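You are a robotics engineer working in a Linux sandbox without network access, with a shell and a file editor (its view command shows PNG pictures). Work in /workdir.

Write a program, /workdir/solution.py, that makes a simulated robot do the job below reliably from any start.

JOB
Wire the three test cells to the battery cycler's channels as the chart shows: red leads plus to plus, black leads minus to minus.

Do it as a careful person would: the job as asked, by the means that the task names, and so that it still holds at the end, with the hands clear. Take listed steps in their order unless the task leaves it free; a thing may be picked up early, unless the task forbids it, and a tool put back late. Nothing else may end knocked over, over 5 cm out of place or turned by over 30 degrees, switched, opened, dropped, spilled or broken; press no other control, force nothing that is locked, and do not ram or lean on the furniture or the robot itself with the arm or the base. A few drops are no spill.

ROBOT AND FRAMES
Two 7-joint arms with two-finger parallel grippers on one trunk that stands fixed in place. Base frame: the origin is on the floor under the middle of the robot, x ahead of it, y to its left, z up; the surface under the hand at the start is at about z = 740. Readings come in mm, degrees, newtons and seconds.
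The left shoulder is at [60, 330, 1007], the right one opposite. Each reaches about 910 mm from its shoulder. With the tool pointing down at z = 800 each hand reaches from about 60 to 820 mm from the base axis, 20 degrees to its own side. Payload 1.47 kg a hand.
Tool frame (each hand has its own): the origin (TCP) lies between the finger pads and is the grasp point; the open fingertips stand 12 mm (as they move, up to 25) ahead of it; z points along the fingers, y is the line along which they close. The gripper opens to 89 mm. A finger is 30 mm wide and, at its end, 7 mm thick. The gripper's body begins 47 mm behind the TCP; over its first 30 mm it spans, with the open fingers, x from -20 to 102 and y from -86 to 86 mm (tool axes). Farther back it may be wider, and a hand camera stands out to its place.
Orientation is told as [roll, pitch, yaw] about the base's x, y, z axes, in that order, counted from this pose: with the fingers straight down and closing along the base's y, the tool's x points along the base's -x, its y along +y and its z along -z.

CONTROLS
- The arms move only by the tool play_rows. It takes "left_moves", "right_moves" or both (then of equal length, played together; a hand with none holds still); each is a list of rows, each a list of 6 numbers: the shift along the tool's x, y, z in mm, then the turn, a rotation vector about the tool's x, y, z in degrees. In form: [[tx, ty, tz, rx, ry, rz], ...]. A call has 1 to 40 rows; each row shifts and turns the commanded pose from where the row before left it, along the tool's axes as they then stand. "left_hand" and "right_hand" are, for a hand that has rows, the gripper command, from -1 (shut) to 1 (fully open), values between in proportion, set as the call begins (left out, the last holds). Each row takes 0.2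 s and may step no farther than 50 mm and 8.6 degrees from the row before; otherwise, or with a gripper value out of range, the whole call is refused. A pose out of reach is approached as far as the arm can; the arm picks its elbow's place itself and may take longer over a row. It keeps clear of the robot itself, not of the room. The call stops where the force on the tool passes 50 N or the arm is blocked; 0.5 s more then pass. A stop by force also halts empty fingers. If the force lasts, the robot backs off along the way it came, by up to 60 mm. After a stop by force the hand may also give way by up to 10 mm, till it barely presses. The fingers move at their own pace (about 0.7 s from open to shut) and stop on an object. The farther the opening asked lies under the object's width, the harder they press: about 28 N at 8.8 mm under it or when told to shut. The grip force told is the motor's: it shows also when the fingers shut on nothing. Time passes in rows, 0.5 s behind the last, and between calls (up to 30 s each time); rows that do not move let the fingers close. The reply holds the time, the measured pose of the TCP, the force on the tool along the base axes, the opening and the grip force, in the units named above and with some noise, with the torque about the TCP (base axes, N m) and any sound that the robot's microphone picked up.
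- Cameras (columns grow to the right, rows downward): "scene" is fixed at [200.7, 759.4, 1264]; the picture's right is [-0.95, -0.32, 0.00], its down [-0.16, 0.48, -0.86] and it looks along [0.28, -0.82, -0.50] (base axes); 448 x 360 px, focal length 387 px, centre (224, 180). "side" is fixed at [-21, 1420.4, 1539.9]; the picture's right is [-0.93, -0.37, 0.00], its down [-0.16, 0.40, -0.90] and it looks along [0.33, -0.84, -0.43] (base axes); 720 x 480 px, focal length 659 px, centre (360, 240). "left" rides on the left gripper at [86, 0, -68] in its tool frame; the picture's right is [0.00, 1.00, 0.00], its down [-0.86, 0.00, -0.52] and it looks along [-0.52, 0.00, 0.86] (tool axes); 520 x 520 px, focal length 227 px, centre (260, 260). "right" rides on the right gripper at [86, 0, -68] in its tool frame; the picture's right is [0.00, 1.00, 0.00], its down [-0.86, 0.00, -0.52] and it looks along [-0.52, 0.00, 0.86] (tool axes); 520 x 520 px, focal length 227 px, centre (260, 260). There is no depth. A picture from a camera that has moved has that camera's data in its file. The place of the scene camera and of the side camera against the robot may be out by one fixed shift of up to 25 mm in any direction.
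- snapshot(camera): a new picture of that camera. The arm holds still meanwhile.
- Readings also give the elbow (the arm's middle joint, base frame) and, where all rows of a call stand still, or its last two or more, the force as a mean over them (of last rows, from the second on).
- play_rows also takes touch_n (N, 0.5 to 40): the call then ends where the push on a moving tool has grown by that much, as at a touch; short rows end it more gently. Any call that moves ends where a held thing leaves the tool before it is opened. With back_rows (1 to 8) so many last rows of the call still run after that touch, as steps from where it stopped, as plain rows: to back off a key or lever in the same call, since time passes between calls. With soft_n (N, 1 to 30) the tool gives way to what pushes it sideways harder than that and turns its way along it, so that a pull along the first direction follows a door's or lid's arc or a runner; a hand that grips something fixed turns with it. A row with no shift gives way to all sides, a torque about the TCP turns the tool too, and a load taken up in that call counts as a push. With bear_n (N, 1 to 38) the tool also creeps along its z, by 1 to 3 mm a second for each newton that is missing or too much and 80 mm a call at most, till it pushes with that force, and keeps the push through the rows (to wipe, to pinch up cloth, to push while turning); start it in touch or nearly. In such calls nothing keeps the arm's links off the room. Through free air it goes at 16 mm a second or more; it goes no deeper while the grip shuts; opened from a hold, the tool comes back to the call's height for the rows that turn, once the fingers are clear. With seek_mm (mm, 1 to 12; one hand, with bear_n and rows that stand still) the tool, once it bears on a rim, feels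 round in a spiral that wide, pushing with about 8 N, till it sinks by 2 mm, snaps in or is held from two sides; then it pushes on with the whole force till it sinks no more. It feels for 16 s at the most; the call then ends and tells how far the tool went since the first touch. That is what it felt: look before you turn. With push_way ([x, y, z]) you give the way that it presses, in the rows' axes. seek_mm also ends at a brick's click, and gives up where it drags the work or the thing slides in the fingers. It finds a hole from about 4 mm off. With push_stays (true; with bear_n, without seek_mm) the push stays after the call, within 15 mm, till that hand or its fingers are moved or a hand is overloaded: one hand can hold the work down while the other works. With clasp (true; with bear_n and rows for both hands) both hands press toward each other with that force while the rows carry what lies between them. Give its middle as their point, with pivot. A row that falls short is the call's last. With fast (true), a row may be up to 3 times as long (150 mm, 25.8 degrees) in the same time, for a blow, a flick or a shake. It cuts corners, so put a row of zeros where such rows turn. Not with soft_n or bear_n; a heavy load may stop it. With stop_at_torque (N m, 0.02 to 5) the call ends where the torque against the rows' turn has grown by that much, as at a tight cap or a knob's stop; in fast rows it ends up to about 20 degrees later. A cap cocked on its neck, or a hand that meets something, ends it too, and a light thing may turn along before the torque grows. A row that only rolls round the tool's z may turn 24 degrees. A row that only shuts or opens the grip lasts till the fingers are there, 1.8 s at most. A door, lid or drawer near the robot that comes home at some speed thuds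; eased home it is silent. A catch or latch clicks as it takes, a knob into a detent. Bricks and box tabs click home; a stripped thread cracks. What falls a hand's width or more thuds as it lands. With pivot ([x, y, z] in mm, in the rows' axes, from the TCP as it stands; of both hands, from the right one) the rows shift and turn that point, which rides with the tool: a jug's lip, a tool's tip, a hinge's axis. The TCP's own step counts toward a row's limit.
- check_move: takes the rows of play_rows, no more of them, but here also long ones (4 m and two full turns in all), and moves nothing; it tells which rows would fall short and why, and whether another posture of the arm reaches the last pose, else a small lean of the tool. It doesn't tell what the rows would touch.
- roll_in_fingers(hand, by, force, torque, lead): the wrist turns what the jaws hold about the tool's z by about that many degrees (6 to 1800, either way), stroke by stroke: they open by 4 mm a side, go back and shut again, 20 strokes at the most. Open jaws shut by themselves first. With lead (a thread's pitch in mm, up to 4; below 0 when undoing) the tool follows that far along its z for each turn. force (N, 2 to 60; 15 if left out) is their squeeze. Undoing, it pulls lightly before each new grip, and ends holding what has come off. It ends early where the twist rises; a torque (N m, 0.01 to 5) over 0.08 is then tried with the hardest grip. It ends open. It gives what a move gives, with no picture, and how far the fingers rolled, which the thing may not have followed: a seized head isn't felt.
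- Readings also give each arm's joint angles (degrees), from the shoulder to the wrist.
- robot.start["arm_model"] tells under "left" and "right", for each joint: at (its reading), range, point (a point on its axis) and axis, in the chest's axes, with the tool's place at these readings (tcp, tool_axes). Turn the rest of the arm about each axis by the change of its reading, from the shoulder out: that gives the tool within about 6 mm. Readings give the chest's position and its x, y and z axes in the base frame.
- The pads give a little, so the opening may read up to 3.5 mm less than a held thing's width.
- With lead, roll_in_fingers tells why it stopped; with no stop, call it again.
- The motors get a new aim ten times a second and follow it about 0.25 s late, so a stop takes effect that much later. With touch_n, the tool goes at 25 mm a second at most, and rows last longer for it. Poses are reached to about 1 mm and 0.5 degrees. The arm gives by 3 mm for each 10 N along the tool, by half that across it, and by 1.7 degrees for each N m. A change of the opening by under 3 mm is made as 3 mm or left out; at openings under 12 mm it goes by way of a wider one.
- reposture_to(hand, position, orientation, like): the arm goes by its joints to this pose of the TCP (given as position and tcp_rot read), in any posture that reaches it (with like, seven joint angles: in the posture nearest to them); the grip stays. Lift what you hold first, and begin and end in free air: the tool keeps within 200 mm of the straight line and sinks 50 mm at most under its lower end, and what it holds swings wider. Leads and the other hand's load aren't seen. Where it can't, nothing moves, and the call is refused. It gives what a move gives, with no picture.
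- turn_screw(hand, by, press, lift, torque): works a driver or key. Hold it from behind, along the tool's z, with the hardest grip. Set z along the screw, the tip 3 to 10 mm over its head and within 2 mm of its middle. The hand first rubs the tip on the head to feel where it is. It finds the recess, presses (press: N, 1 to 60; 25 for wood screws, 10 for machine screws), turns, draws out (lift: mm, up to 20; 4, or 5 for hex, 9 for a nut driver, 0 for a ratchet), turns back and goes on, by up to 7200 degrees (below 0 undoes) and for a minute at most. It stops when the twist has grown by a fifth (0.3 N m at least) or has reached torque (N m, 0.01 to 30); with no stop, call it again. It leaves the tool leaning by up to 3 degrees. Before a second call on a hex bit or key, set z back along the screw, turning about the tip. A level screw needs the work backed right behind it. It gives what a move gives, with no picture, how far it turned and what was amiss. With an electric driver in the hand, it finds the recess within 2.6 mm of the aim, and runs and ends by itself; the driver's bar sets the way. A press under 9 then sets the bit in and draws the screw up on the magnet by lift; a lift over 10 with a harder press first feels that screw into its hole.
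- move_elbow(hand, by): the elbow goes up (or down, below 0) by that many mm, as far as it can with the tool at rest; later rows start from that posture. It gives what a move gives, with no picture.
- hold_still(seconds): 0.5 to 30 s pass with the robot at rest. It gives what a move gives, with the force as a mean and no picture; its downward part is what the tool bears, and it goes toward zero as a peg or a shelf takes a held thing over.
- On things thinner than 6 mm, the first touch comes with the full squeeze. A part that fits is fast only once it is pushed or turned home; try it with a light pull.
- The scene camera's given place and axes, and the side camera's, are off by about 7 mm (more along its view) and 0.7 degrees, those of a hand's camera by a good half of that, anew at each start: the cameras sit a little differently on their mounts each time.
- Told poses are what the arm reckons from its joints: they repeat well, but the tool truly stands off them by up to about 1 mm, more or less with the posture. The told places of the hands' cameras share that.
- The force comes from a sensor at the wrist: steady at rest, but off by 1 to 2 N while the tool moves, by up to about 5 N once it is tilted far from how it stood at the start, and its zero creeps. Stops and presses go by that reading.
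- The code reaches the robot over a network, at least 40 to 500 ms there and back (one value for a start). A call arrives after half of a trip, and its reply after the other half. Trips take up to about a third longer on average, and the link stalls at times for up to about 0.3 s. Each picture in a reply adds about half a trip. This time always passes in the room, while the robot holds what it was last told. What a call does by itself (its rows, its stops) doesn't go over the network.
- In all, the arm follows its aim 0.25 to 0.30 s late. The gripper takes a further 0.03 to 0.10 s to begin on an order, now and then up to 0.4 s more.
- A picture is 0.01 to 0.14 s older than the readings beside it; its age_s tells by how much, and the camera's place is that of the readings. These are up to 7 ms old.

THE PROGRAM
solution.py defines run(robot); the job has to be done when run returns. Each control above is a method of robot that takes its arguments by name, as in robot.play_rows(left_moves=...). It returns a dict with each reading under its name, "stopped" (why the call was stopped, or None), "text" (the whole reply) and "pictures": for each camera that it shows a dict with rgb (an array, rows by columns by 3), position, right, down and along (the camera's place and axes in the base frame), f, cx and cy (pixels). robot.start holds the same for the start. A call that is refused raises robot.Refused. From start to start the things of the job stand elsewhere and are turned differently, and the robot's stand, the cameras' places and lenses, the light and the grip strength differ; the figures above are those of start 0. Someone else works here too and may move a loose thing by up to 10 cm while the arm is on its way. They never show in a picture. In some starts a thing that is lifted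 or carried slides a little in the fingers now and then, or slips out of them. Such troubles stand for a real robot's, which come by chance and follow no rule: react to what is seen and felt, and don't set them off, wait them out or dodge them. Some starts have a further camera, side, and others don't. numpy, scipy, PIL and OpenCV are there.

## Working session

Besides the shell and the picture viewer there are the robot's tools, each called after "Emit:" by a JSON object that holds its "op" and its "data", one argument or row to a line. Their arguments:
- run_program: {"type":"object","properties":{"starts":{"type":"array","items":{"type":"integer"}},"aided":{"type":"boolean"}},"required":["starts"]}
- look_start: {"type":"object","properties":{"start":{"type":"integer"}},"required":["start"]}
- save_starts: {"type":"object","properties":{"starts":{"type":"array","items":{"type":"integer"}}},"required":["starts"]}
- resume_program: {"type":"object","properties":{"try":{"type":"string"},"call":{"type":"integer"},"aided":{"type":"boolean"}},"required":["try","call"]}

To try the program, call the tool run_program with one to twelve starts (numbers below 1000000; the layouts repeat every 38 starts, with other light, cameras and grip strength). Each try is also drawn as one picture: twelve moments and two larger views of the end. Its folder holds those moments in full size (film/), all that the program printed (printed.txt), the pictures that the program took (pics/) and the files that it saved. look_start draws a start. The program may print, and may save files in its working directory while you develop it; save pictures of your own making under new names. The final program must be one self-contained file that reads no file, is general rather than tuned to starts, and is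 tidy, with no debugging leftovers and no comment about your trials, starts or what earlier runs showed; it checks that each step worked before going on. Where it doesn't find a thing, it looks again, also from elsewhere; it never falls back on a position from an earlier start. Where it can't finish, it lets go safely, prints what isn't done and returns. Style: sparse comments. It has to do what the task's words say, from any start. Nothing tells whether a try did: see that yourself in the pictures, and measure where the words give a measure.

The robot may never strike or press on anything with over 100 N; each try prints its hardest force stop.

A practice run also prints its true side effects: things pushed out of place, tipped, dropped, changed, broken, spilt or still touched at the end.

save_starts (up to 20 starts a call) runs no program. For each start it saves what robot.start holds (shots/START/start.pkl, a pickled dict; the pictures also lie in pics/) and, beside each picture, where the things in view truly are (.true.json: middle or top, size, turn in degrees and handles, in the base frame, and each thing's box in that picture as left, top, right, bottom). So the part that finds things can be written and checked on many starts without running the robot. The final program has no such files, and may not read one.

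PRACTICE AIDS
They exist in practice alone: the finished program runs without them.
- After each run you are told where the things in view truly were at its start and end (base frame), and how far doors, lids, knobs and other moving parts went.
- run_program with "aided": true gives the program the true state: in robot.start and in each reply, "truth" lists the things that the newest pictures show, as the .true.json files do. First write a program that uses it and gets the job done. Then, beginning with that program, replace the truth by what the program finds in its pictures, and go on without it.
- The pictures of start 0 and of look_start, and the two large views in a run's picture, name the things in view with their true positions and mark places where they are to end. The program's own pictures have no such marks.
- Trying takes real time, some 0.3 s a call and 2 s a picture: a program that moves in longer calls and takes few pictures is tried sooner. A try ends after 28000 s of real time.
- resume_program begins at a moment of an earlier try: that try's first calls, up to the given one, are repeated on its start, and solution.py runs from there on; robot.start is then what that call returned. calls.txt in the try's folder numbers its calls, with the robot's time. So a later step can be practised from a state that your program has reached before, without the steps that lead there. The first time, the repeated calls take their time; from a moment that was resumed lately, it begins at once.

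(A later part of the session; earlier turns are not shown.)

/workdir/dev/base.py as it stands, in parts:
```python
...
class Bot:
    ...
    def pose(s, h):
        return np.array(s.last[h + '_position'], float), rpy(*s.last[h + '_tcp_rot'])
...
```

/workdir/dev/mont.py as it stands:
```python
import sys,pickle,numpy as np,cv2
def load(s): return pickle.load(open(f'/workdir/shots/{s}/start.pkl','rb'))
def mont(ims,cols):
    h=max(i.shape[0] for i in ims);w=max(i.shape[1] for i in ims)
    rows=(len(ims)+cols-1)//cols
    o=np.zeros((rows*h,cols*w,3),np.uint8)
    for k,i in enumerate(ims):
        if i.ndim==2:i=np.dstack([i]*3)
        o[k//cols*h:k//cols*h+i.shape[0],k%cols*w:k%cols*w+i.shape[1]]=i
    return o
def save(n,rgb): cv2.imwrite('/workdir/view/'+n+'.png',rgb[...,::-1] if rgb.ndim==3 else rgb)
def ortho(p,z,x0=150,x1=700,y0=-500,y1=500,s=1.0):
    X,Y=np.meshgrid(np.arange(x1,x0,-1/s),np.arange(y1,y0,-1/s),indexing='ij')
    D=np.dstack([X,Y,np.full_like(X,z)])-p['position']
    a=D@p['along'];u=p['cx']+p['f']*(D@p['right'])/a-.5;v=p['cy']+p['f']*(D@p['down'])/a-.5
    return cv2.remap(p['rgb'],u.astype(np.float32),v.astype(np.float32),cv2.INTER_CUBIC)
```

```bash
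cd /workdir; cat > dev/p1_vision.py <<'E'
"""Wires the test cells to the cycler's channels as the chart shows.

Lengths are in mm, angles in degrees, forces in N; places are in the base frame.
"""
import itertools

import cv2
import numpy as np
from scipy import ndimage
from scipy.optimize import least_squares, linear_sum_assignment
from scipy.spatial.transform import Rotation

UP = np.array([0.0, 0.0, 1.0])
TABLE_Z = 740.0
SOCKET_Z = 790.0
SOCKET_PITCH = 38.0
DISC_RADIUS = 11.0
RED, BLACK = "red", "black"


def heading(yaw):
    return np.array([np.cos(np.radians(yaw)), np.sin(np.radians(yaw)), 0.0])


def yaw_of(vector):
    return float(np.degrees(np.arctan2(vector[1], vector[0])))


def wrap(angle):
    return (angle + 180.0) % 360.0 - 180.0


def tool_axes(roll=0.0, pitch=0.0, yaw=0.0):
    return Rotation.from_euler("xyz", [roll, pitch, yaw], degrees=True).as_matrix() @ np.diag([-1.0, 1.0, -1.0])


def turned(rotation_vector):
    return Rotation.from_rotvec(rotation_vector, degrees=True).as_matrix()


def redness(rgb):
    return (rgb[..., 0] - rgb[..., 1:].max(-1)) / (rgb.max(-1) + 10.0)


class Camera:
    """Where a hand's camera sits in the tool frame: as told, plus a measured correction."""

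    def __init__(self, picture, position, axes):
        self.offset = axes.T @ (picture["position"] - position)
        told = axes.T @ np.column_stack([picture["right"], picture["down"], picture["along"]])
        self.axes = Rotation.from_matrix(told).as_matrix()
        self.f = picture["f"]
        self.centre = np.array([picture["cx"], picture["cy"]]) - 0.5
        self.correction = np.zeros(6)

    def mount(self):
        return self.offset + self.axes @ self.correction[:3], self.axes @ turned(self.correction[3:])


class View:
    """A hand camera's picture, with the tool's pose and opening when it was taken."""

    def __init__(self, rgb, camera, position, axes, width):
        self.rgb = np.asarray(rgb, np.float32)
        self.camera, self.position, self.axes, self.width = camera, position, axes, width

    def eye(self):
        offset, axes = self.camera.mount()
        return self.position + self.axes @ offset, self.axes @ axes

    def project(self, points):
        origin, axes = self.eye()
        local = (np.asarray(points) - origin) @ axes
        return self.camera.f * local[..., :2] / np.maximum(local[..., 2:], 1e-3) + self.camera.centre

    def sample(self, points, image=None, outside=np.nan):
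        image = self.rgb if image is None else image
        uv = np.clip(self.project(points), -9.0, 9999.0).astype(np.float32)
        flat = uv.reshape(-1, 2)
        padded = np.pad(flat, ((0, -len(flat) % 1024), (0, 0))).reshape(-1, 1024, 2)
        values = cv2.remap(image, padded, None, cv2.INTER_LINEAR, borderValue=(outside,) * 4)
        return values.reshape(-1, *image.shape[2:])[:len(flat)].reshape(uv.shape[:-1] + image.shape[2:])


# ---------------------------------------------------------------- sockets

class Panel:
    """A box's row of sockets: plus, minus, plus, ... from the left; yaw points into the box."""

    def __init__(self, count, pose):
        self.count, self.pose = count, np.array(pose, float)

    @property
    def yaw(self):
        return self.pose[3]

    def point(self, right, up=0.0, out=0.0):
        right, up, out = (np.asarray(a, float)[..., None] for a in (right, up, out))
        return self.pose[:3] + right * heading(self.yaw - 90) + up * UP - out * heading(self.yaw)

    def offset(self, index):
        return (index - (self.count - 1) / 2) * SOCKET_PITCH

    def socket(self, index):
        return self.point(self.offset(index))


def disc_scores(view, centres, yaw):
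    """How much each place looks like the middle of a red, and of a black, disc on a light face."""
    turn = np.radians([0, 50, 130, 180, 225, 270, 315])
    ring = np.cos(turn)[:, None] * heading(yaw - 90) + np.sin(turn)[:, None] * UP
    inner = view.sample(centres[..., None, :] + 0.65 * DISC_RADIUS * ring)
    outer = view.sample(centres[..., None, :] + 1.35 * DISC_RADIUS * ring)
    contrast = (outer[..., 1] - inner[..., 1]) / (outer[..., 1].mean(-1, keepdims=True) + 10.0)
    score = np.nan_to_num((contrast.mean(-1) + contrast.min(-1)) / 2).clip(0)
    red = np.nan_to_num(redness(inner).mean(-1) / 0.3).clip(0, 1)
    return score * red, score * (1 - red)


def find_panels(view):
    """The left holder, the cycler and the right holder, or None unless all three show."""
    step, corner = 2.0, np.array([400.0, -650.0])
    xs, ys = np.meshgrid(np.arange(corner[0], 850, step), np.arange(corner[1], 650, step), indexing="ij")
    maps = disc_scores(view, np.dstack([xs, ys, np.full_like(xs, SOCKET_Z)]), 0.0)
    maps = [ndimage.grey_dilation(m, size=3) for m in maps]
    peaks = np.argwhere((maps[0] == ndimage.maximum_filter(maps[0], 9)) & (maps[0] > 0.15))
    seeds = peaks[np.argsort(-maps[0][tuple(peaks.T)])[:400]] * step + corner
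    panels = []
    for count in (8, 4, 4):
        best = (0.0, None)
        for yaw, scale, first in itertools.product(range(-36, 37, 2), (0.96, 0.98, 1.0, 1.02, 1.04), (0, 2)):
            along = (np.arange(count) - first) * SOCKET_PITCH * scale
            places = seeds[:, None] + along[:, None] * heading(yaw - 90)[:2]
            cells = ((places - corner) / step).T
            score = np.mean([ndimage.map_coordinates(maps[i % 2], cells[:, i], order=1) for i in range(count)], 0)
            if len(score) and score.max() > best[0]:
                best = (score.max(), [*places[score.argmax()].mean(0), SOCKET_Z, yaw])
        if best[0] < 0.25:
            return None
        panels.append(Panel(count, best[1]))
        across = (np.dstack([xs, ys]) - panels[-1].pose[:2]) @ heading(panels[-1].yaw - 90)[:2]
        for m in maps:
            m[np.abs(across) < (count + 1) * SOCKET_PITCH / 2] = 0
    panels.sort(key=lambda p: -p.pose[1])
    return panels if panels[1].count == 8 else None


def measure_socket(view, panel, index, reach):
    """The pixel of a socket's middle, from its disc's rim, or None if too little of it shows."""
    centre = np.array([panel.offset(index), 0.0])
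    sight = view.eye()[0] - panel.socket(index)
    distance = np.linalg.norm(sight)
    if distance > 480 or -sight @ heading(panel.yaw) < 0.35 * distance:
        return None
    if reach > 2:
        right, up = np.meshgrid(*[np.arange(-reach, reach + 0.1, 1.0)] * 2)
        score = disc_scores(view, panel.point(centre[0] + right, up), panel.yaw)[index % 2]
        score = cv2.GaussianBlur(score, (0, 0), 1.5)
        if score.max() < 0.2:
            return None
        centre += [right.flat[score.argmax()], up.flat[score.argmax()]]
    turn = np.linspace(0, 2 * np.pi, 48, endpoint=False)
    rays = np.column_stack([np.cos(turn), np.sin(turn)])
    radii = DISC_RADIUS + np.arange(-4.0, 4.01, 0.25)
    for _ in range(3):
        spots = centre + rays[:, None] * radii[:, None]
        colours = view.sample(panel.point(spots[..., 0], spots[..., 1]))
        green = colours[..., 1]
        inner, outer = green[:, :5].mean(1), green[:, -5:].mean(1)
        light = np.percentile(np.nan_to_num(outer), 75)
        good = (outer > 0.8 * light) & (inner < 0.7 * outer)
        good &= (redness(colours[:, :5]).mean(1) > 0.2) == (index % 2 == 0)
        if good.sum() < 28:
            return None
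        share = (outer[good, None] - green[good]) / (outer - inner)[good, None]
        rim = radii[0] - 0.125 + 0.25 * share.sum(1) - DISC_RADIUS
        design = np.column_stack([rays[good], np.ones(good.sum())])
        keep = np.ones(len(rim), bool)
        for limit in (1.5, 0.8, 0.5):
            fit = np.linalg.lstsq(design[keep], rim[keep], rcond=None)[0]
            keep = np.abs(rim - design @ fit) < limit
            if keep.sum() < 26:
                return None
        centre = centre + fit[:2]
    if abs(fit[2]) > 1.2:
        return None
    return view.project(panel.point(*centre))


def socket_sightings(views, panels, reach):
    sightings = []
    for view, panel in itertools.product(views, panels):
        found = {i: measure_socket(view, panel, i, reach) for i in range(panel.count)}
        found = {i: uv for i, uv in found.items() if uv is not None}
        if found:
            sightings.append((view, panel, np.array(list(found)), np.array(list(found.values()))))
    return sightings


def calibrate(camera, views, panels):
    """Fits the camera's mount and the panels to the sockets seen; returns the median miss in pixels."""
    prior = np.concatenate([np.zeros(6)] + [p.pose for p in panels])
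    spread = np.array([5, 5, 10, 0.5, 0.5, 0.5] + [30, 30, 1, 10] * len(panels))

    def misses(x):
        camera.correction = x[:6].copy()
        for k, panel in enumerate(panels):
            panel.pose = x[6 + 4 * k:10 + 4 * k].copy()
        pixels = [(view.project(panel.socket(i)) - uv).ravel() for view, panel, i, uv in sightings]
        return np.concatenate(pixels + [0.15 * (x - prior) / spread])

    x = prior.copy()
    x[:6] = camera.correction
    for reach in (16, 8, 0):
        sightings = socket_sightings(views, panels, reach)
        if sum(len(s[2]) for s in sightings) < 12:
            return np.inf
        x = least_squares(misses, x, loss="soft_l1", f_scale=0.3, x_scale=spread).x
        left = misses(x)[:-len(x)]
    return float(np.median(np.abs(left)))
E
cat > dev/t1.py <<'E'
import sys;sys.path.insert(0,'/workdir/dev')
from mont import *
from p1_vision import *
import time
np.set_printoptions(precision=2,suppress=True,linewidth=200)
def mk(t,h,p,cam=None):
    pos=np.array(t[h+'_position']);ax=tool_axes(*t[h+'_tcp_rot'])
    cam=cam or Camera(p,pos,ax)
    return View(p['rgb'],cam,pos,ax,t[h+'_width'])
if __name__=='__main__':
  for s in range(20):
    d=load(s)
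    for h in ['left','right']:
        t=time.time()
        P=find_panels(mk(d,h,d['pictures'][h]))
        print(s,h,None if P is None else [p.pose for p in P],round(time.time()-t,2))
  for run,poses in [('003_start0',[[568,265,790,4],[566,9,790,1],[582,-280,790,0]]),('003_start1',[[582,247,790,0],[569,-40,790,-2.5],[580,-326,790,-4]]),('003_start5',[[672,246,790,11],[646,-44,790,-2.5],[645,-330,790,-15]])]:
    L=pickle.load(open('runs/'+run+'/log.pkl','rb'))
    for h in ['left','right']:
        V=[];cam=None
        for t,c,r in L:
            if c==h: V.append(mk(t,h,r['pictures'][h],cam));cam=V[-1].camera
        P=[Panel(n,p) for n,p in zip((4,8,4),poses)]
        t=time.time()
        e=calibrate(cam,V,P)
        print(run,h,e,cam.correction,cam.mount()[0],[p.pose for p in P],sum(len(s[2]) for s in socket_sightings(V,P,0)),time.time()-t)
E
python3 dev/t1.py
```

```text
0 left None 0.43
0 right None 0.38
1 left None 0.4
1 right None 0.36
2 left None 0.39
2 right None 0.36
3 left [array([616.05, 248.17, 790.  ,  -2.  ]), array([622.18, -54.92, 790.  ,   6.  ]), array([ 640.23, -333.32,  790.  ,   -8.  ])] 0.37
3 right [array([612.05, 256.17, 790.  ,  -2.  ]), array([619.9 , -46.27, 790.  ,   6.  ]), array([ 634.54, -319.94,  790.  ,   -8.  ])] 0.36
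4 left None 0.36
4 right [array([633.38, 184.48, 790.  ,  12.  ]), array([595.45, -94.26, 790.  ,  -2.  ]), array([ 566.1 , -387.72,  790.  ,   -4.  ])] 0.36
5 left None 0.37
5 right [array([669.38, 246.48, 790.  ,  12.  ]), array([643.36, -44.92, 790.  ,  -2.  ]), array([ 646.03, -331.04,  790.  ,  -12.  ])] 0.36
6 left [array([626.16, 398.45, 790.  ,  -6.  ]), array([598.  , 113.66, 790.  ,   0.  ]), array([ 618.5 , -179.89,  790.  ,  -10.  ])] 0.36
6 right [array([633.35, 405.33, 790.  ,  -4.  ]), array([606., 111., 790.,   0.]), array([ 622.3 , -191.01,  790.  ,  -10.  ])] 0.36
7 left [array([625.7 , 254.99, 790.  ,  10.  ]), array([630.  , -40.34, 790.  ,   0.  ]), array([ 638.76, -313.09,  790.  ,  -14.  ])] 0.38
7 right None 0.35
8 left None 0.36
8 right [array([613.9 , 296.28, 790.  ,   4.  ]), array([638.  ,   8.34, 790.  ,   0.  ]), array([ 630.73, -285.8 ,  790.  ,    4.  ])] 0.43
9 left [array([560.1 , 252.28, 790.  ,  -4.  ]), array([573.09, -38.02, 790.  ,   4.  ]), array([ 604.  , -328.72,  790.  ,    0.  ])] 0.34
9 right None 0.35
10 left [array([566.09, 299.31, 790.  ,  -2.  ]), array([578.05,  18.17, 790.  ,  -2.  ]), array([ 572.28, -264.42,  790.  ,   -6.  ])] 0.36
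10 right [array([566.09, 287.31, 790.  ,  -2.  ]), array([579.45,   5.74, 790.  ,  -2.  ]), array([ 574.28, -278.42,  790.  ,   -6.  ])] 0.36
11 left [array([666.06, 184.  , 790.  ,   4.  ]), array([602.  , -97.66, 790.  ,   0.  ]), array([ 624.02, -384.86,  790.  ,   -4.  ])] 0.33
11 right [array([653.72, 171.58, 790.  ,   6.  ]), array([ 590., -103.,  790.,    0.]), array([ 616.1 , -381.72,  790.  ,   -4.  ])] 0.43
12 left None 0.37
12 right None 0.38
13 left [array([634.1 , 254.28, 790.  ,  -4.  ]), array([606.  , -36.34, 790.  ,   0.  ]), array([ 616.76, -325.09,  790.  ,  -14.  ])] 0.34
13 right [array([647.91, 264.14, 790.  ,  -6.  ]), array([618., -33., 790.,   0.]), array([ 632.21, -331.31,  790.  ,  -14.  ])] 0.37
14 left [array([556.09, 249.31, 790.  ,  -2.  ]), array([587.9 , -41.72, 790.  ,   4.  ]), array([ 570.64, -315.77,  790.  ,   -2.  ])] 0.38
14 right [array([559.96, 189.31, 790.  ,   6.  ]), array([591.65, -37.98, 790.  ,   4.  ]), array([ 575.97, -330.1 ,  790.  ,   -2.  ])] 0.45
15 left [array([630., 359., 790.,   0.]), array([634.1 ,  65.73, 790.  ,  -6.  ]), array([ 634.1 , -231.72,  790.  ,   -4.  ])] 0.38
15 right [array([617.36, 346.23, 790.  ,   2.  ]), array([622.28,  61.58, 790.  ,  -6.  ]), array([ 618.18, -230.59,  790.  ,   -4.  ])] 0.37
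16 left [array([642.05, 258.17, 790.  ,  -2.  ]), array([624.72, -40.68, 790.  ,  -4.  ]), array([ 648.07, -338.45,  790.  ,   -8.  ])] 0.37
16 right None 0.37
17 left [array([574.02, 193.14, 790.  ,  -4.  ]), array([588.64, -92.92, 790.  ,   2.  ]), array([ 633.79, -372.16,  790.  ,  -12.  ])] 0.39
17 right [array([569.35, 199.33, 790.  ,  -4.  ]), array([580.64, -88.92, 790.  ,   2.  ]), array([ 624.3 , -371.01,  790.  ,  -10.  ])] 0.36
18 left [array([554., 359., 790.,   0.]), array([579.36,  67.08, 790.  ,  -2.  ]), array([ 552.28, -220.42,  790.  ,   -6.  ])] 0.36
18 right [array([556.  , 356.24, 790.  ,   0.  ]), array([581.36,  65.08, 790.  ,  -2.  ]), array([ 556.1 , -221.72,  790.  ,   -4.  ])] 0.34
19 left None 0.32
19 right None 0.34
003_start0 left inf [0. 0. 0. 0. 0. 0.] [ 86.76   0.26 -69.38] [array([568., 265., 790.,   4.]), array([566.,   9., 790.,   1.]), array([ 582., -280.,  790.,    0.])] 0 0.34554171562194824
003_start0 right inf [0. 0. 0. 0. 0. 0.] [ 87.13   0.81 -67.28] [array([568., 265., 790.,   4.]), array([566.,   9., 790.,   1.]), array([ 582., -280.,  790.,    0.])] 0 0.38582539558410645
003_start1 left inf [-2.41 -1.57 11.28 -0.66 -0.37  0.2 ] [ 82.34  -2.66 -59.18] [array([582.51, 246.9 , 789.53,   0.33]), array([569.3 , -40.57, 789.39,  -2.65]), array([ 580., -326.,  790.,   -4.])] 0 0.7764089107513428
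003_start1 right inf [0. 0. 0. 0. 0. 0.] [ 87.68  -0.62 -67.73] [array([582., 247., 790.,   0.]), array([569. , -40. , 790. ,  -2.5]), array([ 580., -326.,  790.,   -4.])] 0 0.4641740322113037
003_start5 left inf [0. 0. 0. 0. 0. 0.] [ 85.88   0.78 -69.27] [array([672., 246., 790.,  11.]), array([646. , -44. , 790. ,  -2.5]), array([ 645., -330.,  790.,  -15.])] 0 0.39022397994995117
003_start5 right inf [0. 0. 0. 0. 0. 0.] [ 86.17   0.89 -67.73] [array([672., 246., 790.,  11.]), array([646. , -44. , 790. ,  -2.5]), array([ 645., -330.,  790.,  -15.])] 0 0.40157270431518555
```

```bash
cd /workdir; cat > dev/t2.py <<'E'
from t1 import *
L=pickle.load(open('runs/003_start1/log.pkl','rb'))
ims=[]
for t,c,r in L[:10]:
    v=mk(t,c,r['pictures'][c]); v.camera.correction=np.array([-2.41,-1.57,11.28,-0.66,-0.37,0.2])
    p=Panel(4,[582.51, 246.9 , 789.53,   0.33])
    a,b=np.meshgrid(np.arange(-100,100,.25),np.arange(35,-55,-.25))
    im=np.nan_to_num(v.sample(p.point(a,b))).astype(np.uint8)
    for i in range(4): cv2.circle(im,(int((p.offset(i)+100)*4),140),44,(0,255,0),1)
    ims.append(im)
save('a',mont([ims[i] for i in (0,2,6,9)],2))
v=mk(L[6][0],'left',L[6][2]['pictures']['left']); v.camera.correction=np.array([-2.41,-1.57,11.28,-0.66,-0.37,0.2])
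th=np.linspace(0,6.28,60)
for i in range(4):
  print([int(v.sample(p.point(p.offset(i)+r*np.cos(th),r*np.sin(th)))[:,1].mean()) for r in np.arange(0,16,.5)])
E
python3 dev/t2.py
```

```text
[28, 30, 36, 46, 60, 67, 70, 65, 53, 44, 39, 37, 37, 36, 37, 42, 50, 65, 84, 105, 126, 142, 151, 154, 153, 153, 152, 152, 153, 153, 152, 149]
[25, 28, 34, 50, 68, 79, 78, 63, 45, 35, 31, 31, 31, 30, 29, 32, 39, 54, 79, 108, 132, 149, 158, 158, 157, 157, 156, 156, 156, 156, 155, 152]
[16, 18, 22, 36, 53, 65, 68, 56, 44, 35, 31, 30, 30, 30, 30, 32, 38, 52, 74, 100, 124, 139, 147, 147, 147, 146, 145, 145, 145, 145, 144, 142]
[16, 19, 25, 40, 58, 71, 71, 54, 39, 29, 26, 26, 27, 27, 26, 26, 31, 45, 69, 100, 126, 141, 145, 144, 142, 142, 141, 142, 142, 142, 140, 137]
```

View /workdir/view/a.png

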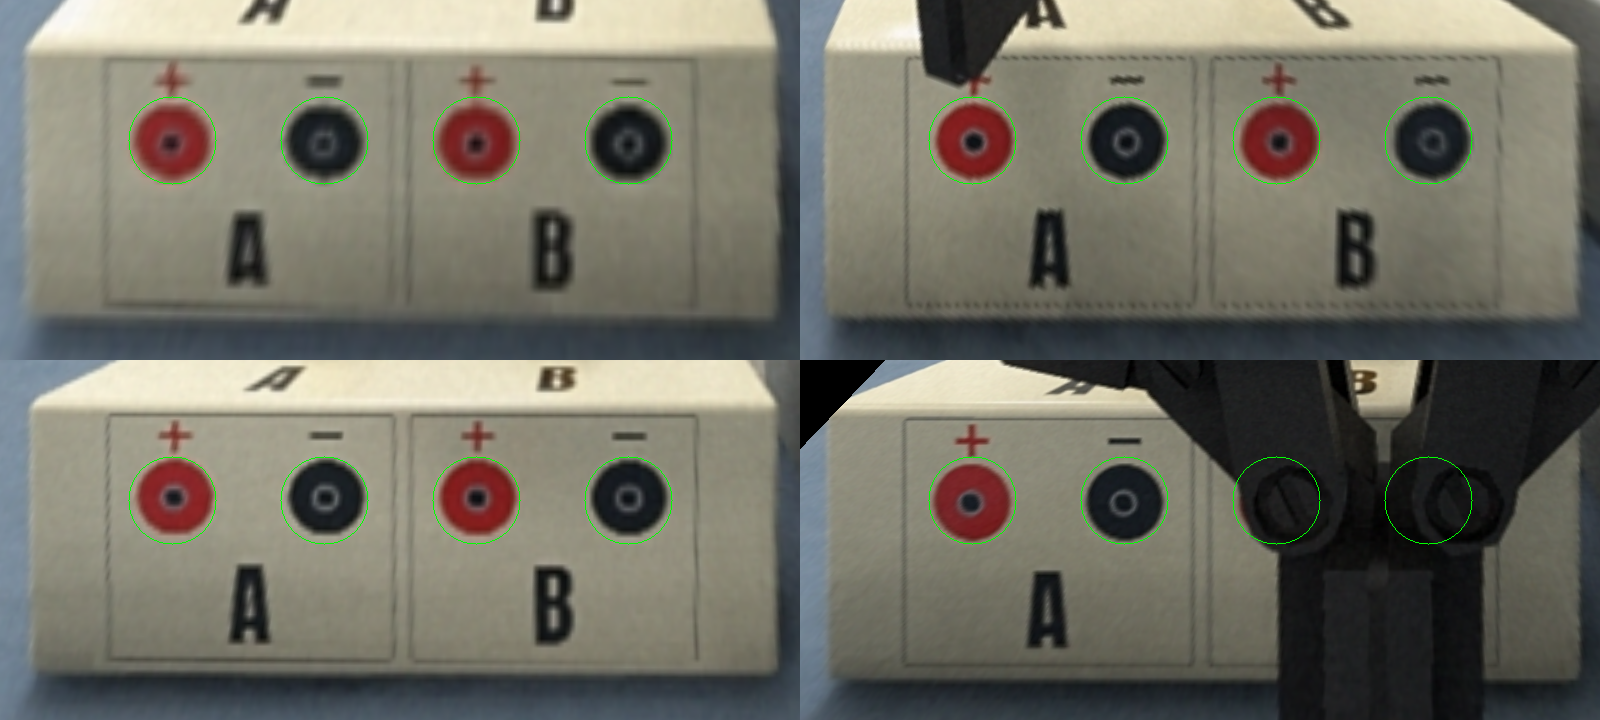

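```bash
cd /workdir; sed -i 's/^DISC_RADIUS = 11.0/DISC_RADIUS = 9.4/; s/np.arange(-4.0, 4.01, 0.25)/np.arange(-3.5, 3.51, 0.25)/; s/1.35 \* DISC_RADIUS/1.4 * DISC_RADIUS/' dev/p1_vision.py; python3 dev/t1.py | tail -6
```

```text
003_start0 left 0.09161433382331552 [ 0.36 -5.06  3.84 -0.16  0.42 -0.62] [ 89.1    0.62 -63.47] [array([568., 265., 790.,   4.]), array([566.73,   7.68, 789.63,   1.6 ]), array([ 582., -280.,  790.,    0.])] 44 0.7770617008209229
003_start0 right 0.12595678993230308 [-2.48 -2.2  11.53 -0.03  0.28  0.08] [ 83.04  -1.69 -56.28] [array([568., 265., 790.,   4.]), array([566.78,   7.83, 789.75,   1.45]), array([ 582.35, -281.22,  789.75,    0.52])] 70 1.1193945407867432
003_start1 left 0.08776068245720126 [-2.2  -1.56 11.28 -0.69 -0.4   0.19] [ 82.33  -2.45 -59.19] [array([582.49, 247.03, 789.52,   0.17]), array([569.21, -40.42, 789.55,  -2.61]), array([ 580., -326.,  790.,   -4.])] 68 1.1372270584106445
003_start1 right 0.08958092947645468 [ 2.09 -1.92 -8.09 -0.01 -0.18 -0.38] [ 93.51   1.47 -73.66] [array([581.44, 245.75, 790.  ,  -0.06]), array([569.51, -39.87, 789.64,  -2.43]), array([ 580.52, -325.88,  789.71,   -4.23])] 83 1.198298454284668
003_start5 left 0.2049678178766925 [-4.12  1.23 -1.4   0.42  0.54  0.21] [ 85.55  -3.34 -71.1 ] [array([671.06, 244.89, 789.61,  11.75]), array([645.59, -45.55, 789.75,  -2.29]), array([ 645., -330.,  790.,  -15.])] 54 0.9273478984832764
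003_start5 right 0.11322956867061862 [-1.98  2.77  3.28  0.32  0.16  0.02] [ 82.09  -1.09 -66.36] [array([672., 246., 790.,  11.]), array([643.34, -45.28, 789.99,  -2.41]), array([ 643.4 , -331.19,  789.96,  -15.72])] 70 1.0764830112457275
```

```bash
cd /workdir; cat > dev/p3_motion.py <<'E'


# ---------------------------------------------------------------- arms

class Trouble(Exception):
    """A step didn't work."""


class Arm:
    def __init__(self, robot, side, readings):
        self.robot, self.side, self.readings = robot, side, readings
        self.sign = 1 if side == "left" else -1
        self.camera = None

    def read(self, name):
        return np.array(self.readings[f"{self.side}_{name}"], float)

    @property
    def position(self):
        return self.read("position")

    @property
    def axes(self):
        return tool_axes(*self.read("tcp_rot"))

    @property
    def width(self):
        return float(self.read("width"))

    def rows_to(self, waypoints, step):
        rows, position, axes = [], self.position, self.axes
        for target, target_axes in waypoints:
            turn = Rotation.from_matrix(axes.T @ target_axes).as_rotvec(degrees=True)
            count = int(max(np.linalg.norm(target - position) / step, np.linalg.norm(turn) / 6.0)) + 1
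            for i in range(count):
                shift = (axes @ turned(turn * i / count)).T @ (target - position) / count
                rows.append([*shift.tolist(), *(turn / count).tolist()])
            position, axes = target, target_axes
        return rows

    def play(self, rows, width=None, **options):
        if width is not None:
            options[f"{self.side}_hand"] = float(np.clip(width / 44.5 - 1, -1, 1))
        for first in range(0, len(rows), 40):
            reply = self.robot.play_rows(**{f"{self.side}_moves": rows[first:first + 40]}, **options)
            self.readings.update(reply)
            if reply["stopped"]:
                return reply["stopped"]
        return None

    def move(self, position, axes=None, step=35.0, **options):
        waypoint = (np.asarray(position, float), self.axes if axes is None else axes)
        return self.play(self.rows_to([waypoint], step), **options)

    def grip(self, width):
        self.play([[0.0] * 6], width)

    def rest(self):
        self.readings.update(self.robot.hold_still(seconds=0.5))
        return self.read("contact_force")

    def look(self):
        self.rest()
        picture = self.robot.snapshot(camera=self.side)["pictures"][self.side]
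        self.camera = self.camera or Camera(picture, self.position, self.axes)
        return View(picture["rgb"], self.camera, self.position, self.axes, self.width)
E
cat > dev/dbg.py <<'E'

# ---- development hooks
import pickle as _pk, copy as _copy
np.set_printoptions(precision=2, suppress=True, linewidth=200)
LOG = []
_look = Arm.look
def _look2(self, *a, **k):
    v = _look(self, *a, **k)
    LOG.append(dict(side=self.side, rgb=v.rgb.astype(np.uint8), position=v.position, axes=v.axes, width=v.width, cam=self.camera.__dict__, t=self.readings['time_s'], truth=self.readings.get('truth'), tag=getattr(self, 'tag', '')))
    print('   [pic %d %s t=%.0f]' % (len(LOG) - 1, self.side, self.readings['time_s']))
    return v
Arm.look = _look2
def say(a, tag=''):
    r = a.readings; h = a.side
    print(tag, r['time_s'], h, r[h + '_position'], r[h + '_tcp_rot'], 'F', r[h + '_contact_force'], 'M', r[h + '_moment'], 'w', r[h + '_width'], r[h + '_gripper_force'], r['stopped'], [l for l in r['text'].split('\n') if not l.startswith(('left_', 'right_', 'chest', 'time_s')) and 'allow a turn' not in l])
def dump(extra=None):
    _pk.dump((LOG, extra), open('log.pkl', 'wb'))
E
cat > dev/e1.py <<'E'
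def setup(robot, side='left'):
    rd = dict(robot.start)
    a, o = Arm(robot, side, rd), Arm(robot, 'right' if side == 'left' else 'left', rd)
    o.move([380, o.sign * 400, 1020], tool_axes())
    a.move([380, 0, 1040], tool_axes(0, -15, 0))
    v = a.look()
    P = find_panels(v)
    print([p.pose for p in P])
    V = [v]
    m = (P[0 if side == 'left' else 2].pose[:3] + P[1].pose[:3]) / 2
    for (dx, dy, dz), rpy in [((-110, 0, 90), (0, -30, 0)), ((-90, 70, 70), (0, -10, -30)), ((-90, -70, 70), (0, -10, 30)), ((-70, 0, 70), (20, 8, 0)), ((-70, 0, 70), (-20, 8, 0))]:
        a.move(m + [dx, dy, dz], tool_axes(*rpy)); V.append(a.look())
    print(calibrate(a.camera, V, P), a.camera.correction, [p.pose for p in P])
    return a, P
def plugs(rd):
    return [t for t in rd['truth'] if 'plug' in t['name']]
def run(robot):
    a, P = setup(robot)
    T = plugs(robot.start)
    a.move([520, 330, 800], tool_axes(), width=13); say(a)
    for i in range(3):
        a.play([[0.] * 6]); say(a, 'zero')
    for i in range(3):
        a.move([520, 330, 800], tool_axes()); say(a, 'corr')
    for i in range(3):
        a.play([[0.3, 0, 0, 0, 0, 0]]); say(a, 'small')
    a.move([520, 330, 755], tool_axes(), step=2, touch_n=3); say(a, 'touch13'); a.rest(); say(a)
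    a.move([520, 330, 790], tool_axes(), width=30); say(a)
    a.move([520, 330, 755], tool_axes(), step=2, touch_n=3); say(a, 'touch30'); a.rest(); say(a)
    a.move([520, 330, 830], tool_axes()); say(a)
    t = T[2]; c = np.array(t['centre']); yaw = wrap(t['yaw'] + 90)
    g = c - 8 * heading(yaw)
    a.move([g[0], g[1], 830], tool_axes(0, 0, yaw), width=30); a.look()
    a.move([g[0], g[1], 790], tool_axes(0, 0, yaw)); a.look()
    a.move([g[0], g[1], 766.5], tool_axes(0, 0, yaw), step=5, touch_n=3); say(a); a.look()
    a.grip(0); say(a, 'grip'); a.look()
    a.move([g[0], g[1], 830], tool_axes(0, 0, yaw), step=15); say(a); a.look()
    s = P[0].point(P[0].offset(3), 0, 60)
    a.move(s + [0, 0, 20], tool_axes(0, 0, P[0].yaw), step=15); say(a); a.look()
    robot.snapshot(camera='scene'); robot.snapshot(camera='side')
    dump([p.pose for p in P])
E
cat dev/p1_vision.py dev/p3_motion.py dev/dbg.py dev/e1.py > solution.py
```

```text
(no output)
```

Emit:
{"op": "run_program", "data": {
  "starts": [0],
  "aided": true
}}

```text
start 0: the program ran to its end; ended at 70 s after 55 calls; force stops 0; side effects: cy black lead0 a is still touched; picture: runs/004_start0/film.png
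truly, at the start (base frame, mm): red test lead middle [278.0, 346.0, 743.0]; red banana plug middle [424.0, 319.0, 746.0], turned -111.0 degrees; red banana plug middle [405.0, 270.0, 746.0], turned -111.0 degrees; black test lead middle [343.0, 180.0, 743.0]; black banana plug middle [483.0, 229.0, 746.0], turned -81.0 degrees; black banana plug middle [492.0, 177.0, 746.0], turned -81.0 degrees; red test lead middle [338.0, 53.0, 743.0]; red banana plug middle [476.0, 109.0, 746.0], turned -78.0 degrees; red banana plug middle [487.0, 58.0, 746.0], turned -78.0 degrees; black test lead middle [365.0, -38.0, 743.0]; black banana plug middle [513.0, -20.0, 746.0], turned -93.0 degrees; black banana plug middle [510.0, -72.0, 746.0], turned -93.0 degrees; red test lead middle [341.0, -258.0, 743.0]; red banana plug middle [455.0, -164.0, 746.0], turned -61.0 degrees; red banana plug middle [481.0, -209.0, 746.0], turned -61.0 degrees; black test lead middle [375.0, -362.0, 743.0]
truly, at the end (base frame, mm): red test lead middle [278.0, 346.0, 743.0]; red banana plug middle [424.0, 319.0, 746.0], turned -111.0 degrees; red banana plug middle [405.0, 270.0, 746.0], turned -111.0 degrees; black test lead middle [362.0, 206.0, 753.0]; black banana plug middle [518.0, 243.0, 791.0], turned -86.0 degrees; black banana plug middle [493.0, 177.0, 747.0], turned -79.0 degrees; red test lead middle [338.0, 53.0, 743.0]; red banana plug middle [476.0, 109.0, 746.0], turned -78.0 degrees; red banana plug middle [487.0, 58.0, 746.0], turned -78.0 degrees; black test lead middle [365.0, -38.0, 743.0]; black banana plug middle [513.0, -20.0, 746.0], turned -93.0 degrees; black banana plug middle [510.0, -72.0, 746.0], turned -93.0 degrees; red test lead middle [341.0, -258.0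, 743.0]; red banana plug middle [455.0, -164.0, 746.0], turned -61.0 degrees; red banana plug middle [481.0, -209.0, 746.0], turned -61.0 degrees; black test lead middle [375.0, -362.0, 743.0]
.0, 0.02, -0.01] w 12.7 0.0 None []
corr 33.4 left [519.4, 330.4, 800.2] [0.4, 0.0, -0.1] F [0.3, 0.0, 0.0] M [-0.01, 0.03, 0.0] w 12.7 0.1 None []
corr 34.4 left [520.7, 329.9, 799.1] [-0.1, -0.2, -0.2] F [-0.2, 0.0, 0.3] M [-0.01, -0.03, 0.0] w 12.7 0.0 None []
small 35.3 left [520.6, 330.1, 799.1] [-0.1, -0.2, -0.1] F [-0.3, 0.0, 0.4] M [-0.01, -0.06, 0.0] w 12.7 0.1 None []
small 36.3 left [520.0, 329.7, 799.2] [-0.1, -0.2, -0.1] F [0.1, 0.1, 0.2] M [-0.01, 0.01, 0.0] w 12.7 0.1 None []
small 37.3 left [520.0, 329.7, 799.2] [-0.1, -0.2, -0.1] F [0.1, 0.0, 0.0] M [-0.01, 0.01, 0.0] w 12.7 0.1 None []
touch13 42.0 left [519.4, 329.5, 765.0] [-0.2, 0.3, -0.1] F [-0.2, 0.1, 0.2] M [-0.02, -0.02, 0.0] w 12.7 0.1 stopped in row 20 (left hand): the force on the tool changed by as much as was asked; the commanded pose now lies on the row's line, as far along as the tool got ["stopped in row 20 (left hand): the force on the tool changed by as much as was asked; the commanded pose now lies on the row's line, as far along as the tool got"]
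 43.3 left [519.6, 329.5, 765.0] [-0.2, 0.2, -0.1] F [-0.2, 0.1, 0.1] M [-0.02, -0.03, 0.0] w 12.7 0.2 None []
 44.8 left [519.3, 330.3, 789.5] [-0.1, -0.2, -0.1] F [0.1, -0.1, 0.0] M [0.01, 0.01, -0.01] w 29.6 0.0 None []
touch30 48.6 left [520.3, 330.7, 765.0] [0.4, 0.0, 0.3] F [0.2, 0.1, 0.3] M [0.0, 0.01, -0.01] w 29.6 0.0 stopped in row 15 (left hand): the force on the tool changed by as much as was asked; the commanded pose now lies on the row's line, as far along as the tool got ["stopped in row 15 (left hand): the force on the tool changed by as much as was asked; the commanded pose now lies on the row's line, as far along as the tool got"]
 49.8 left [520.2, 330.7, 765.0] [0.4, 0.0, 0.3] F [0.1, 0.0, 0.1] M [0.0, 0.01, -0.01] w 29.6 0.1 None []
 51.0 left [519.5, 329.3, 829.9] [-0.2, -0.1, -0.2] F [0.2, -0.7, 0.0] M [0.06, 0.02, -0.01] w 29.6 0.0 None []
   [pic 6 left t=54]
   [pic 7 left t=56]
 58.7 left [474.7, 227.1, 766.0] [0.0, 0.1, 9.4] F [-0.2, -0.1, -0.2] M [-0.01, -0.01, 0.0] w 29.6 0.1 None []
   [pic 8 left t=60]
grip 61.6 left [475.1, 227.3, 766.2] [0.0, 0.1, 9.4] F [0.0, 0.2, 0.0] M [-0.03, 0.0, 0.0] w 12.7 28.5 None []
   [pic 9 left t=63]
 64.9 left [475.3, 227.7, 830.0] [0.0, -0.1, 8.9] F [-0.1, -0.2, -0.7] M [0.02, -0.02, -0.01] w 12.7 28.0 None []
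   [pic 10 left t=66]
 68.0 left [510.4, 242.1, 810.5] [0.0, 0.1, 4.1] F [-0.2, 0.0, -0.4] M [0.0, -0.03, -0.01] w 12.7 28.3 None []
   [pic 11 left t=69]
```

```bash
cd /workdir; head -30 runs/004_start0/printed.txt | cut -c1-220; cat > dev/show.py <<'E'
import sys;sys.path.insert(0,'/workdir/dev')
from mont import *
# show.py run cols scale idx...
L,ex=pickle.load(open('/workdir/runs/'+sys.argv[1]+'/log.pkl','rb'))
cols=int(sys.argv[2]);sc=float(sys.argv[3])
idx=[]
for a in sys.argv[4:]:
    if '-' in a: idx+=range(int(a.split('-')[0]),min(len(L),int(a.split('-')[1])+1))
    else: idx.append(int(a))
ims=[]
for i in idx:
    im=cv2.resize(L[i]['rgb'][::-1,::-1],None,fx=sc,fy=sc,interpolation=cv2.INTER_CUBIC if sc>1 else cv2.INTER_AREA)
    cv2.putText(im,f"{i} {L[i]['side'][0]} {L[i].get('tag','')}",(4,16),0,.55,(255,255,0),2)
    ims.append(im)
save('a',mont(ims,cols))
E
python3 dev/show.py 004_start0 3 1 0 6 7 8 9 11
```

```text
   [pic 0 left t=6]
[array([574.03, 305.9 , 790.  ,   2.  ]), array([572.,   5., 790.,   0.]), array([ 584.01, -288.97,  790.  ,   -2.  ])]
   [pic 1 left t=10]
   [pic 2 left t=14]
   [pic 3 left t=18]
   [pic 4 left t=22]
   [pic 5 left t=26]
0.06335581776670551 [ 1.14 -4.5   3.9  -0.09  0.24 -0.39] [array([566.12, 302.46, 790.12,   3.89]), array([566.57,   7.91, 790.01,   1.38]), array([ 584.01, -288.97,  790.  ,   -2.  ])]
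 28.6 left [520.0, 329.9, 800.0] [-0.3, 0.3, 0.3] F [0.0, -0.3, 0.0] M [0.02, 0.0, 0.0] w 12.7 0.1 None []
zero 29.6 left [519.9, 329.7, 800.1] [-0.2, 0.2, 0.4] F [-0.1, -0.2, 0.2] M [0.02, -0.02, 0.0] w 12.7 0.1 None []
zero 30.5 left [519.9, 329.6, 800.0] [-0.3, 0.3, 0.4] F [-0.1, -0.1, 0.0] M [0.0, -0.01, 0.0] w 12.7 0.0 None []
zero 31.5 left [519.9, 329.7, 800.1] [-0.3, 0.3, 0.4] F [0.0, -0.1, 0.1] M [0.0, 0.0, 0.0] w 12.7 0.1 None []
corr 32.5 left [519.9, 329.7, 800.1] [-0.1, -0.2, -0.1] F [0.2, 0.0, 0.0] M [0.0, 0.02, -0.01] w 12.7 0.0 None []
corr 33.4 left [519.4, 330.4, 800.2] [0.4, 0.0, -0.1] F [0.3, 0.0, 0.0] M [-0.01, 0.03, 0.0] w 12.7 0.1 None []
corr 34.4 left [520.7, 329.9, 799.1] [-0.1, -0.2, -0.2] F [-0.2, 0.0, 0.3] M [-0.01, -0.03, 0.0] w 12.7 0.0 None []
small 35.3 left [520.6, 330.1, 799.1] [-0.1, -0.2, -0.1] F [-0.3, 0.0, 0.4] M [-0.01, -0.06, 0.0] w 12.7 0.1 None []
small 36.3 left [520.0, 329.7, 799.2] [-0.1, -0.2, -0.1] F [0.1, 0.1, 0.2] M [-0.01, 0.01, 0.0] w 12.7 0.1 None []
small 37.3 left [520.0, 329.7, 799.2] [-0.1, -0.2, -0.1] F [0.1, 0.0, 0.0] M [-0.01, 0.01, 0.0] w 12.7 0.1 None []
touch13 42.0 left [519.4, 329.5, 765.0] [-0.2, 0.3, -0.1] F [-0.2, 0.1, 0.2] M [-0.02, -0.02, 0.0] w 12.7 0.1 stopped in row 20 (left hand): the force on the tool changed by as much as was asked; the commanded pose now l
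 43.3 left [519.6, 329.5, 765.0] [-0.2, 0.2, -0.1] F [-0.2, 0.1, 0.1] M [-0.02, -0.03, 0.0] w 12.7 0.2 None []
 44.8 left [519.3, 330.3, 789.5] [-0.1, -0.2, -0.1] F [0.1, -0.1, 0.0] M [0.01, 0.01, -0.01] w 29.6 0.0 None []
touch30 48.6 left [520.3, 330.7, 765.0] [0.4, 0.0, 0.3] F [0.2, 0.1, 0.3] M [0.0, 0.01, -0.01] w 29.6 0.0 stopped in row 15 (left hand): the force on the tool changed by as much as was asked; the commanded pose now lies 
 49.8 left [520.2, 330.7, 765.0] [0.4, 0.0, 0.3] F [0.1, 0.0, 0.1] M [0.0, 0.01, -0.01] w 29.6 0.1 None []
 51.0 left [519.5, 329.3, 829.9] [-0.2, -0.1, -0.2] F [0.2, -0.7, 0.0] M [0.06, 0.02, -0.01] w 29.6 0.0 None []
   [pic 6 left t=54]
   [pic 7 left t=56]
 58.7 left [474.7, 227.1, 766.0] [0.0, 0.1, 9.4] F [-0.2, -0.1, -0.2] M [-0.01, -0.01, 0.0] w 29.6 0.1 None []
   [pic 8 left t=60]
grip 61.6 left [475.1, 227.3, 766.2] [0.0, 0.1, 9.4] F [0.0, 0.2, 0.0] M [-0.03, 0.0, 0.0] w 12.7 28.5 None []
   [pic 9 left t=63]
```

View /workdir/view/a.png

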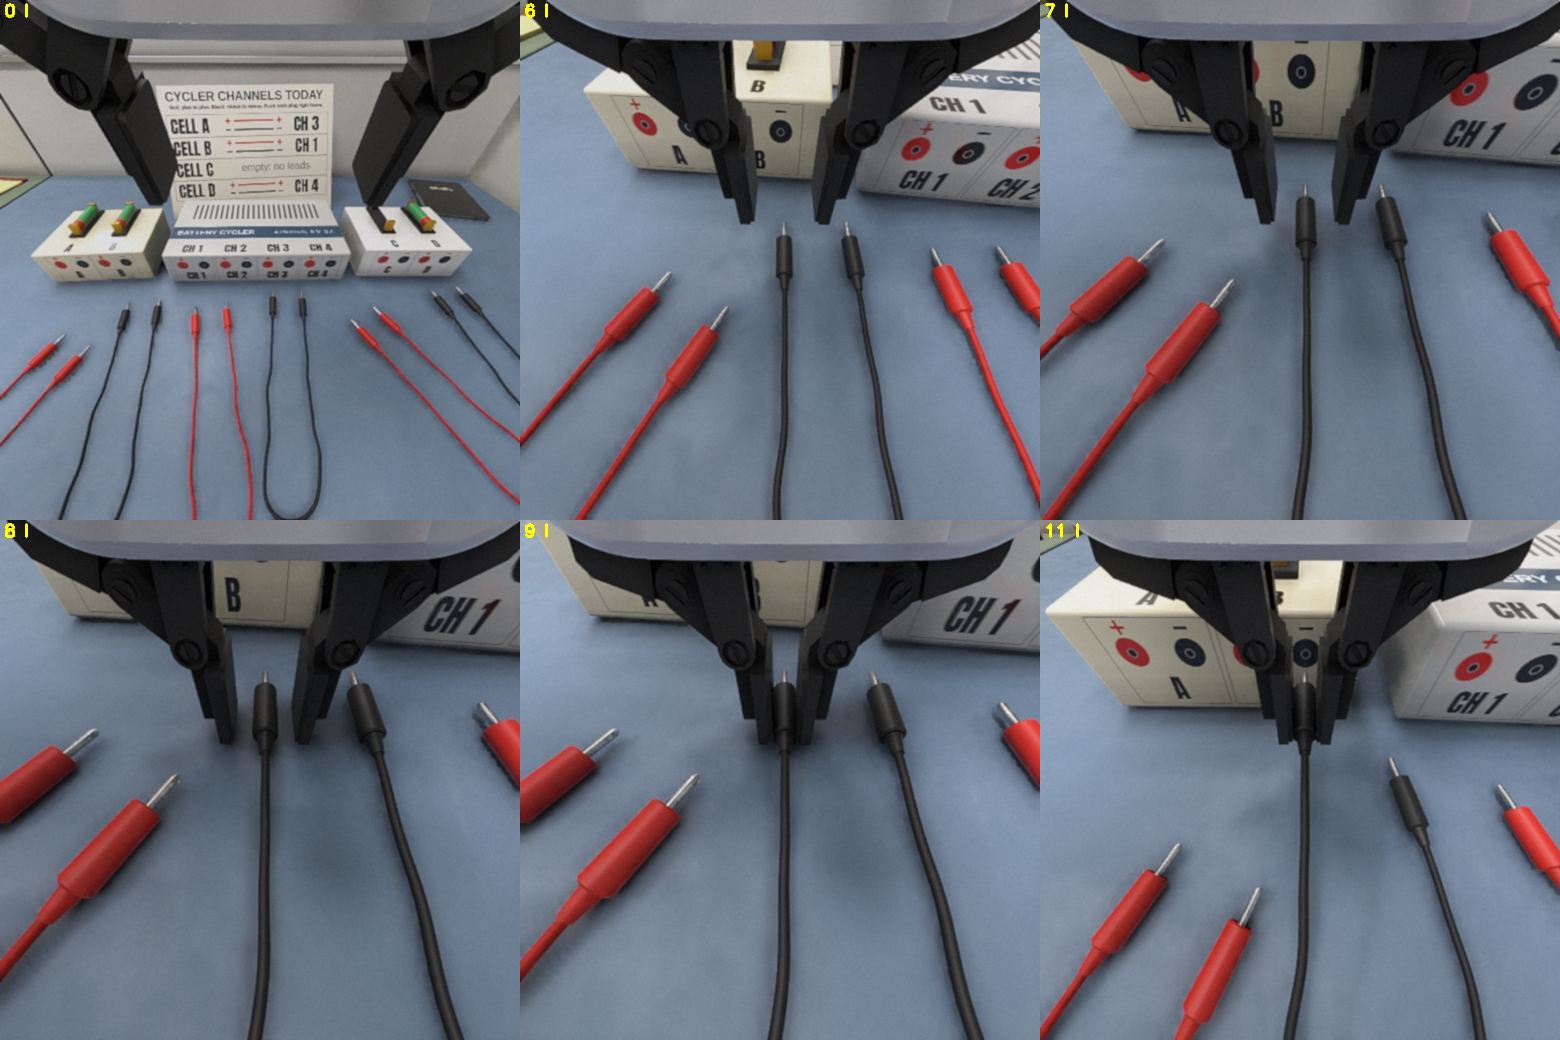

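```bash
cd /workdir; cat > dev/e2.py <<'E'
def run(robot):
    rd = dict(robot.start); rd.update(robot.hold_still(seconds=0.5))
    a = Arm(robot, 'left', rd)
    P = Panel(4, [566.12, 302.46, 790.12, 3.89])
    s = P.point(P.offset(3), 19.7, 39 + 5)
    a.move(s, tool_axes(0, 0, P.yaw), step=10); say(a); a.look()
    for i in range(34):
        a.play([[-1., 0, 0, 0, 0, 0], [0.] * 6, [0.] * 6]); 
        d = a.position - P.socket(3)
        print(i, 'tip depth %.1f lat %.1f up %.1f' % (d @ heading(P.yaw) + 39, d @ heading(P.yaw + 90), d[2] - 19.7), end=' '); say(a)
        if i % 6 == 5: a.look()
        if a.read('contact_force')[0] < -32: break
    a.look()
    a.grip(22); say(a); a.look()
    a.move(a.position + [0, 0, 40], step=10); say(a); a.look()
    a.move(a.position + [-40, 0, 30], step=10, width=89); say(a); a.look()
    robot.snapshot(camera='scene'); robot.snapshot(camera='side')
    dump()
E
cat dev/p1_vision.py dev/p3_motion.py dev/dbg.py dev/e2.py > solution.py; tail -5 runs/004_start0/calls.txt
```

```text
51 68.0 s play_rows
52 69.2 s hold_still
53 69.5 s snapshot
54 69.8 s snapshot
55 70.1 s snapshot
```

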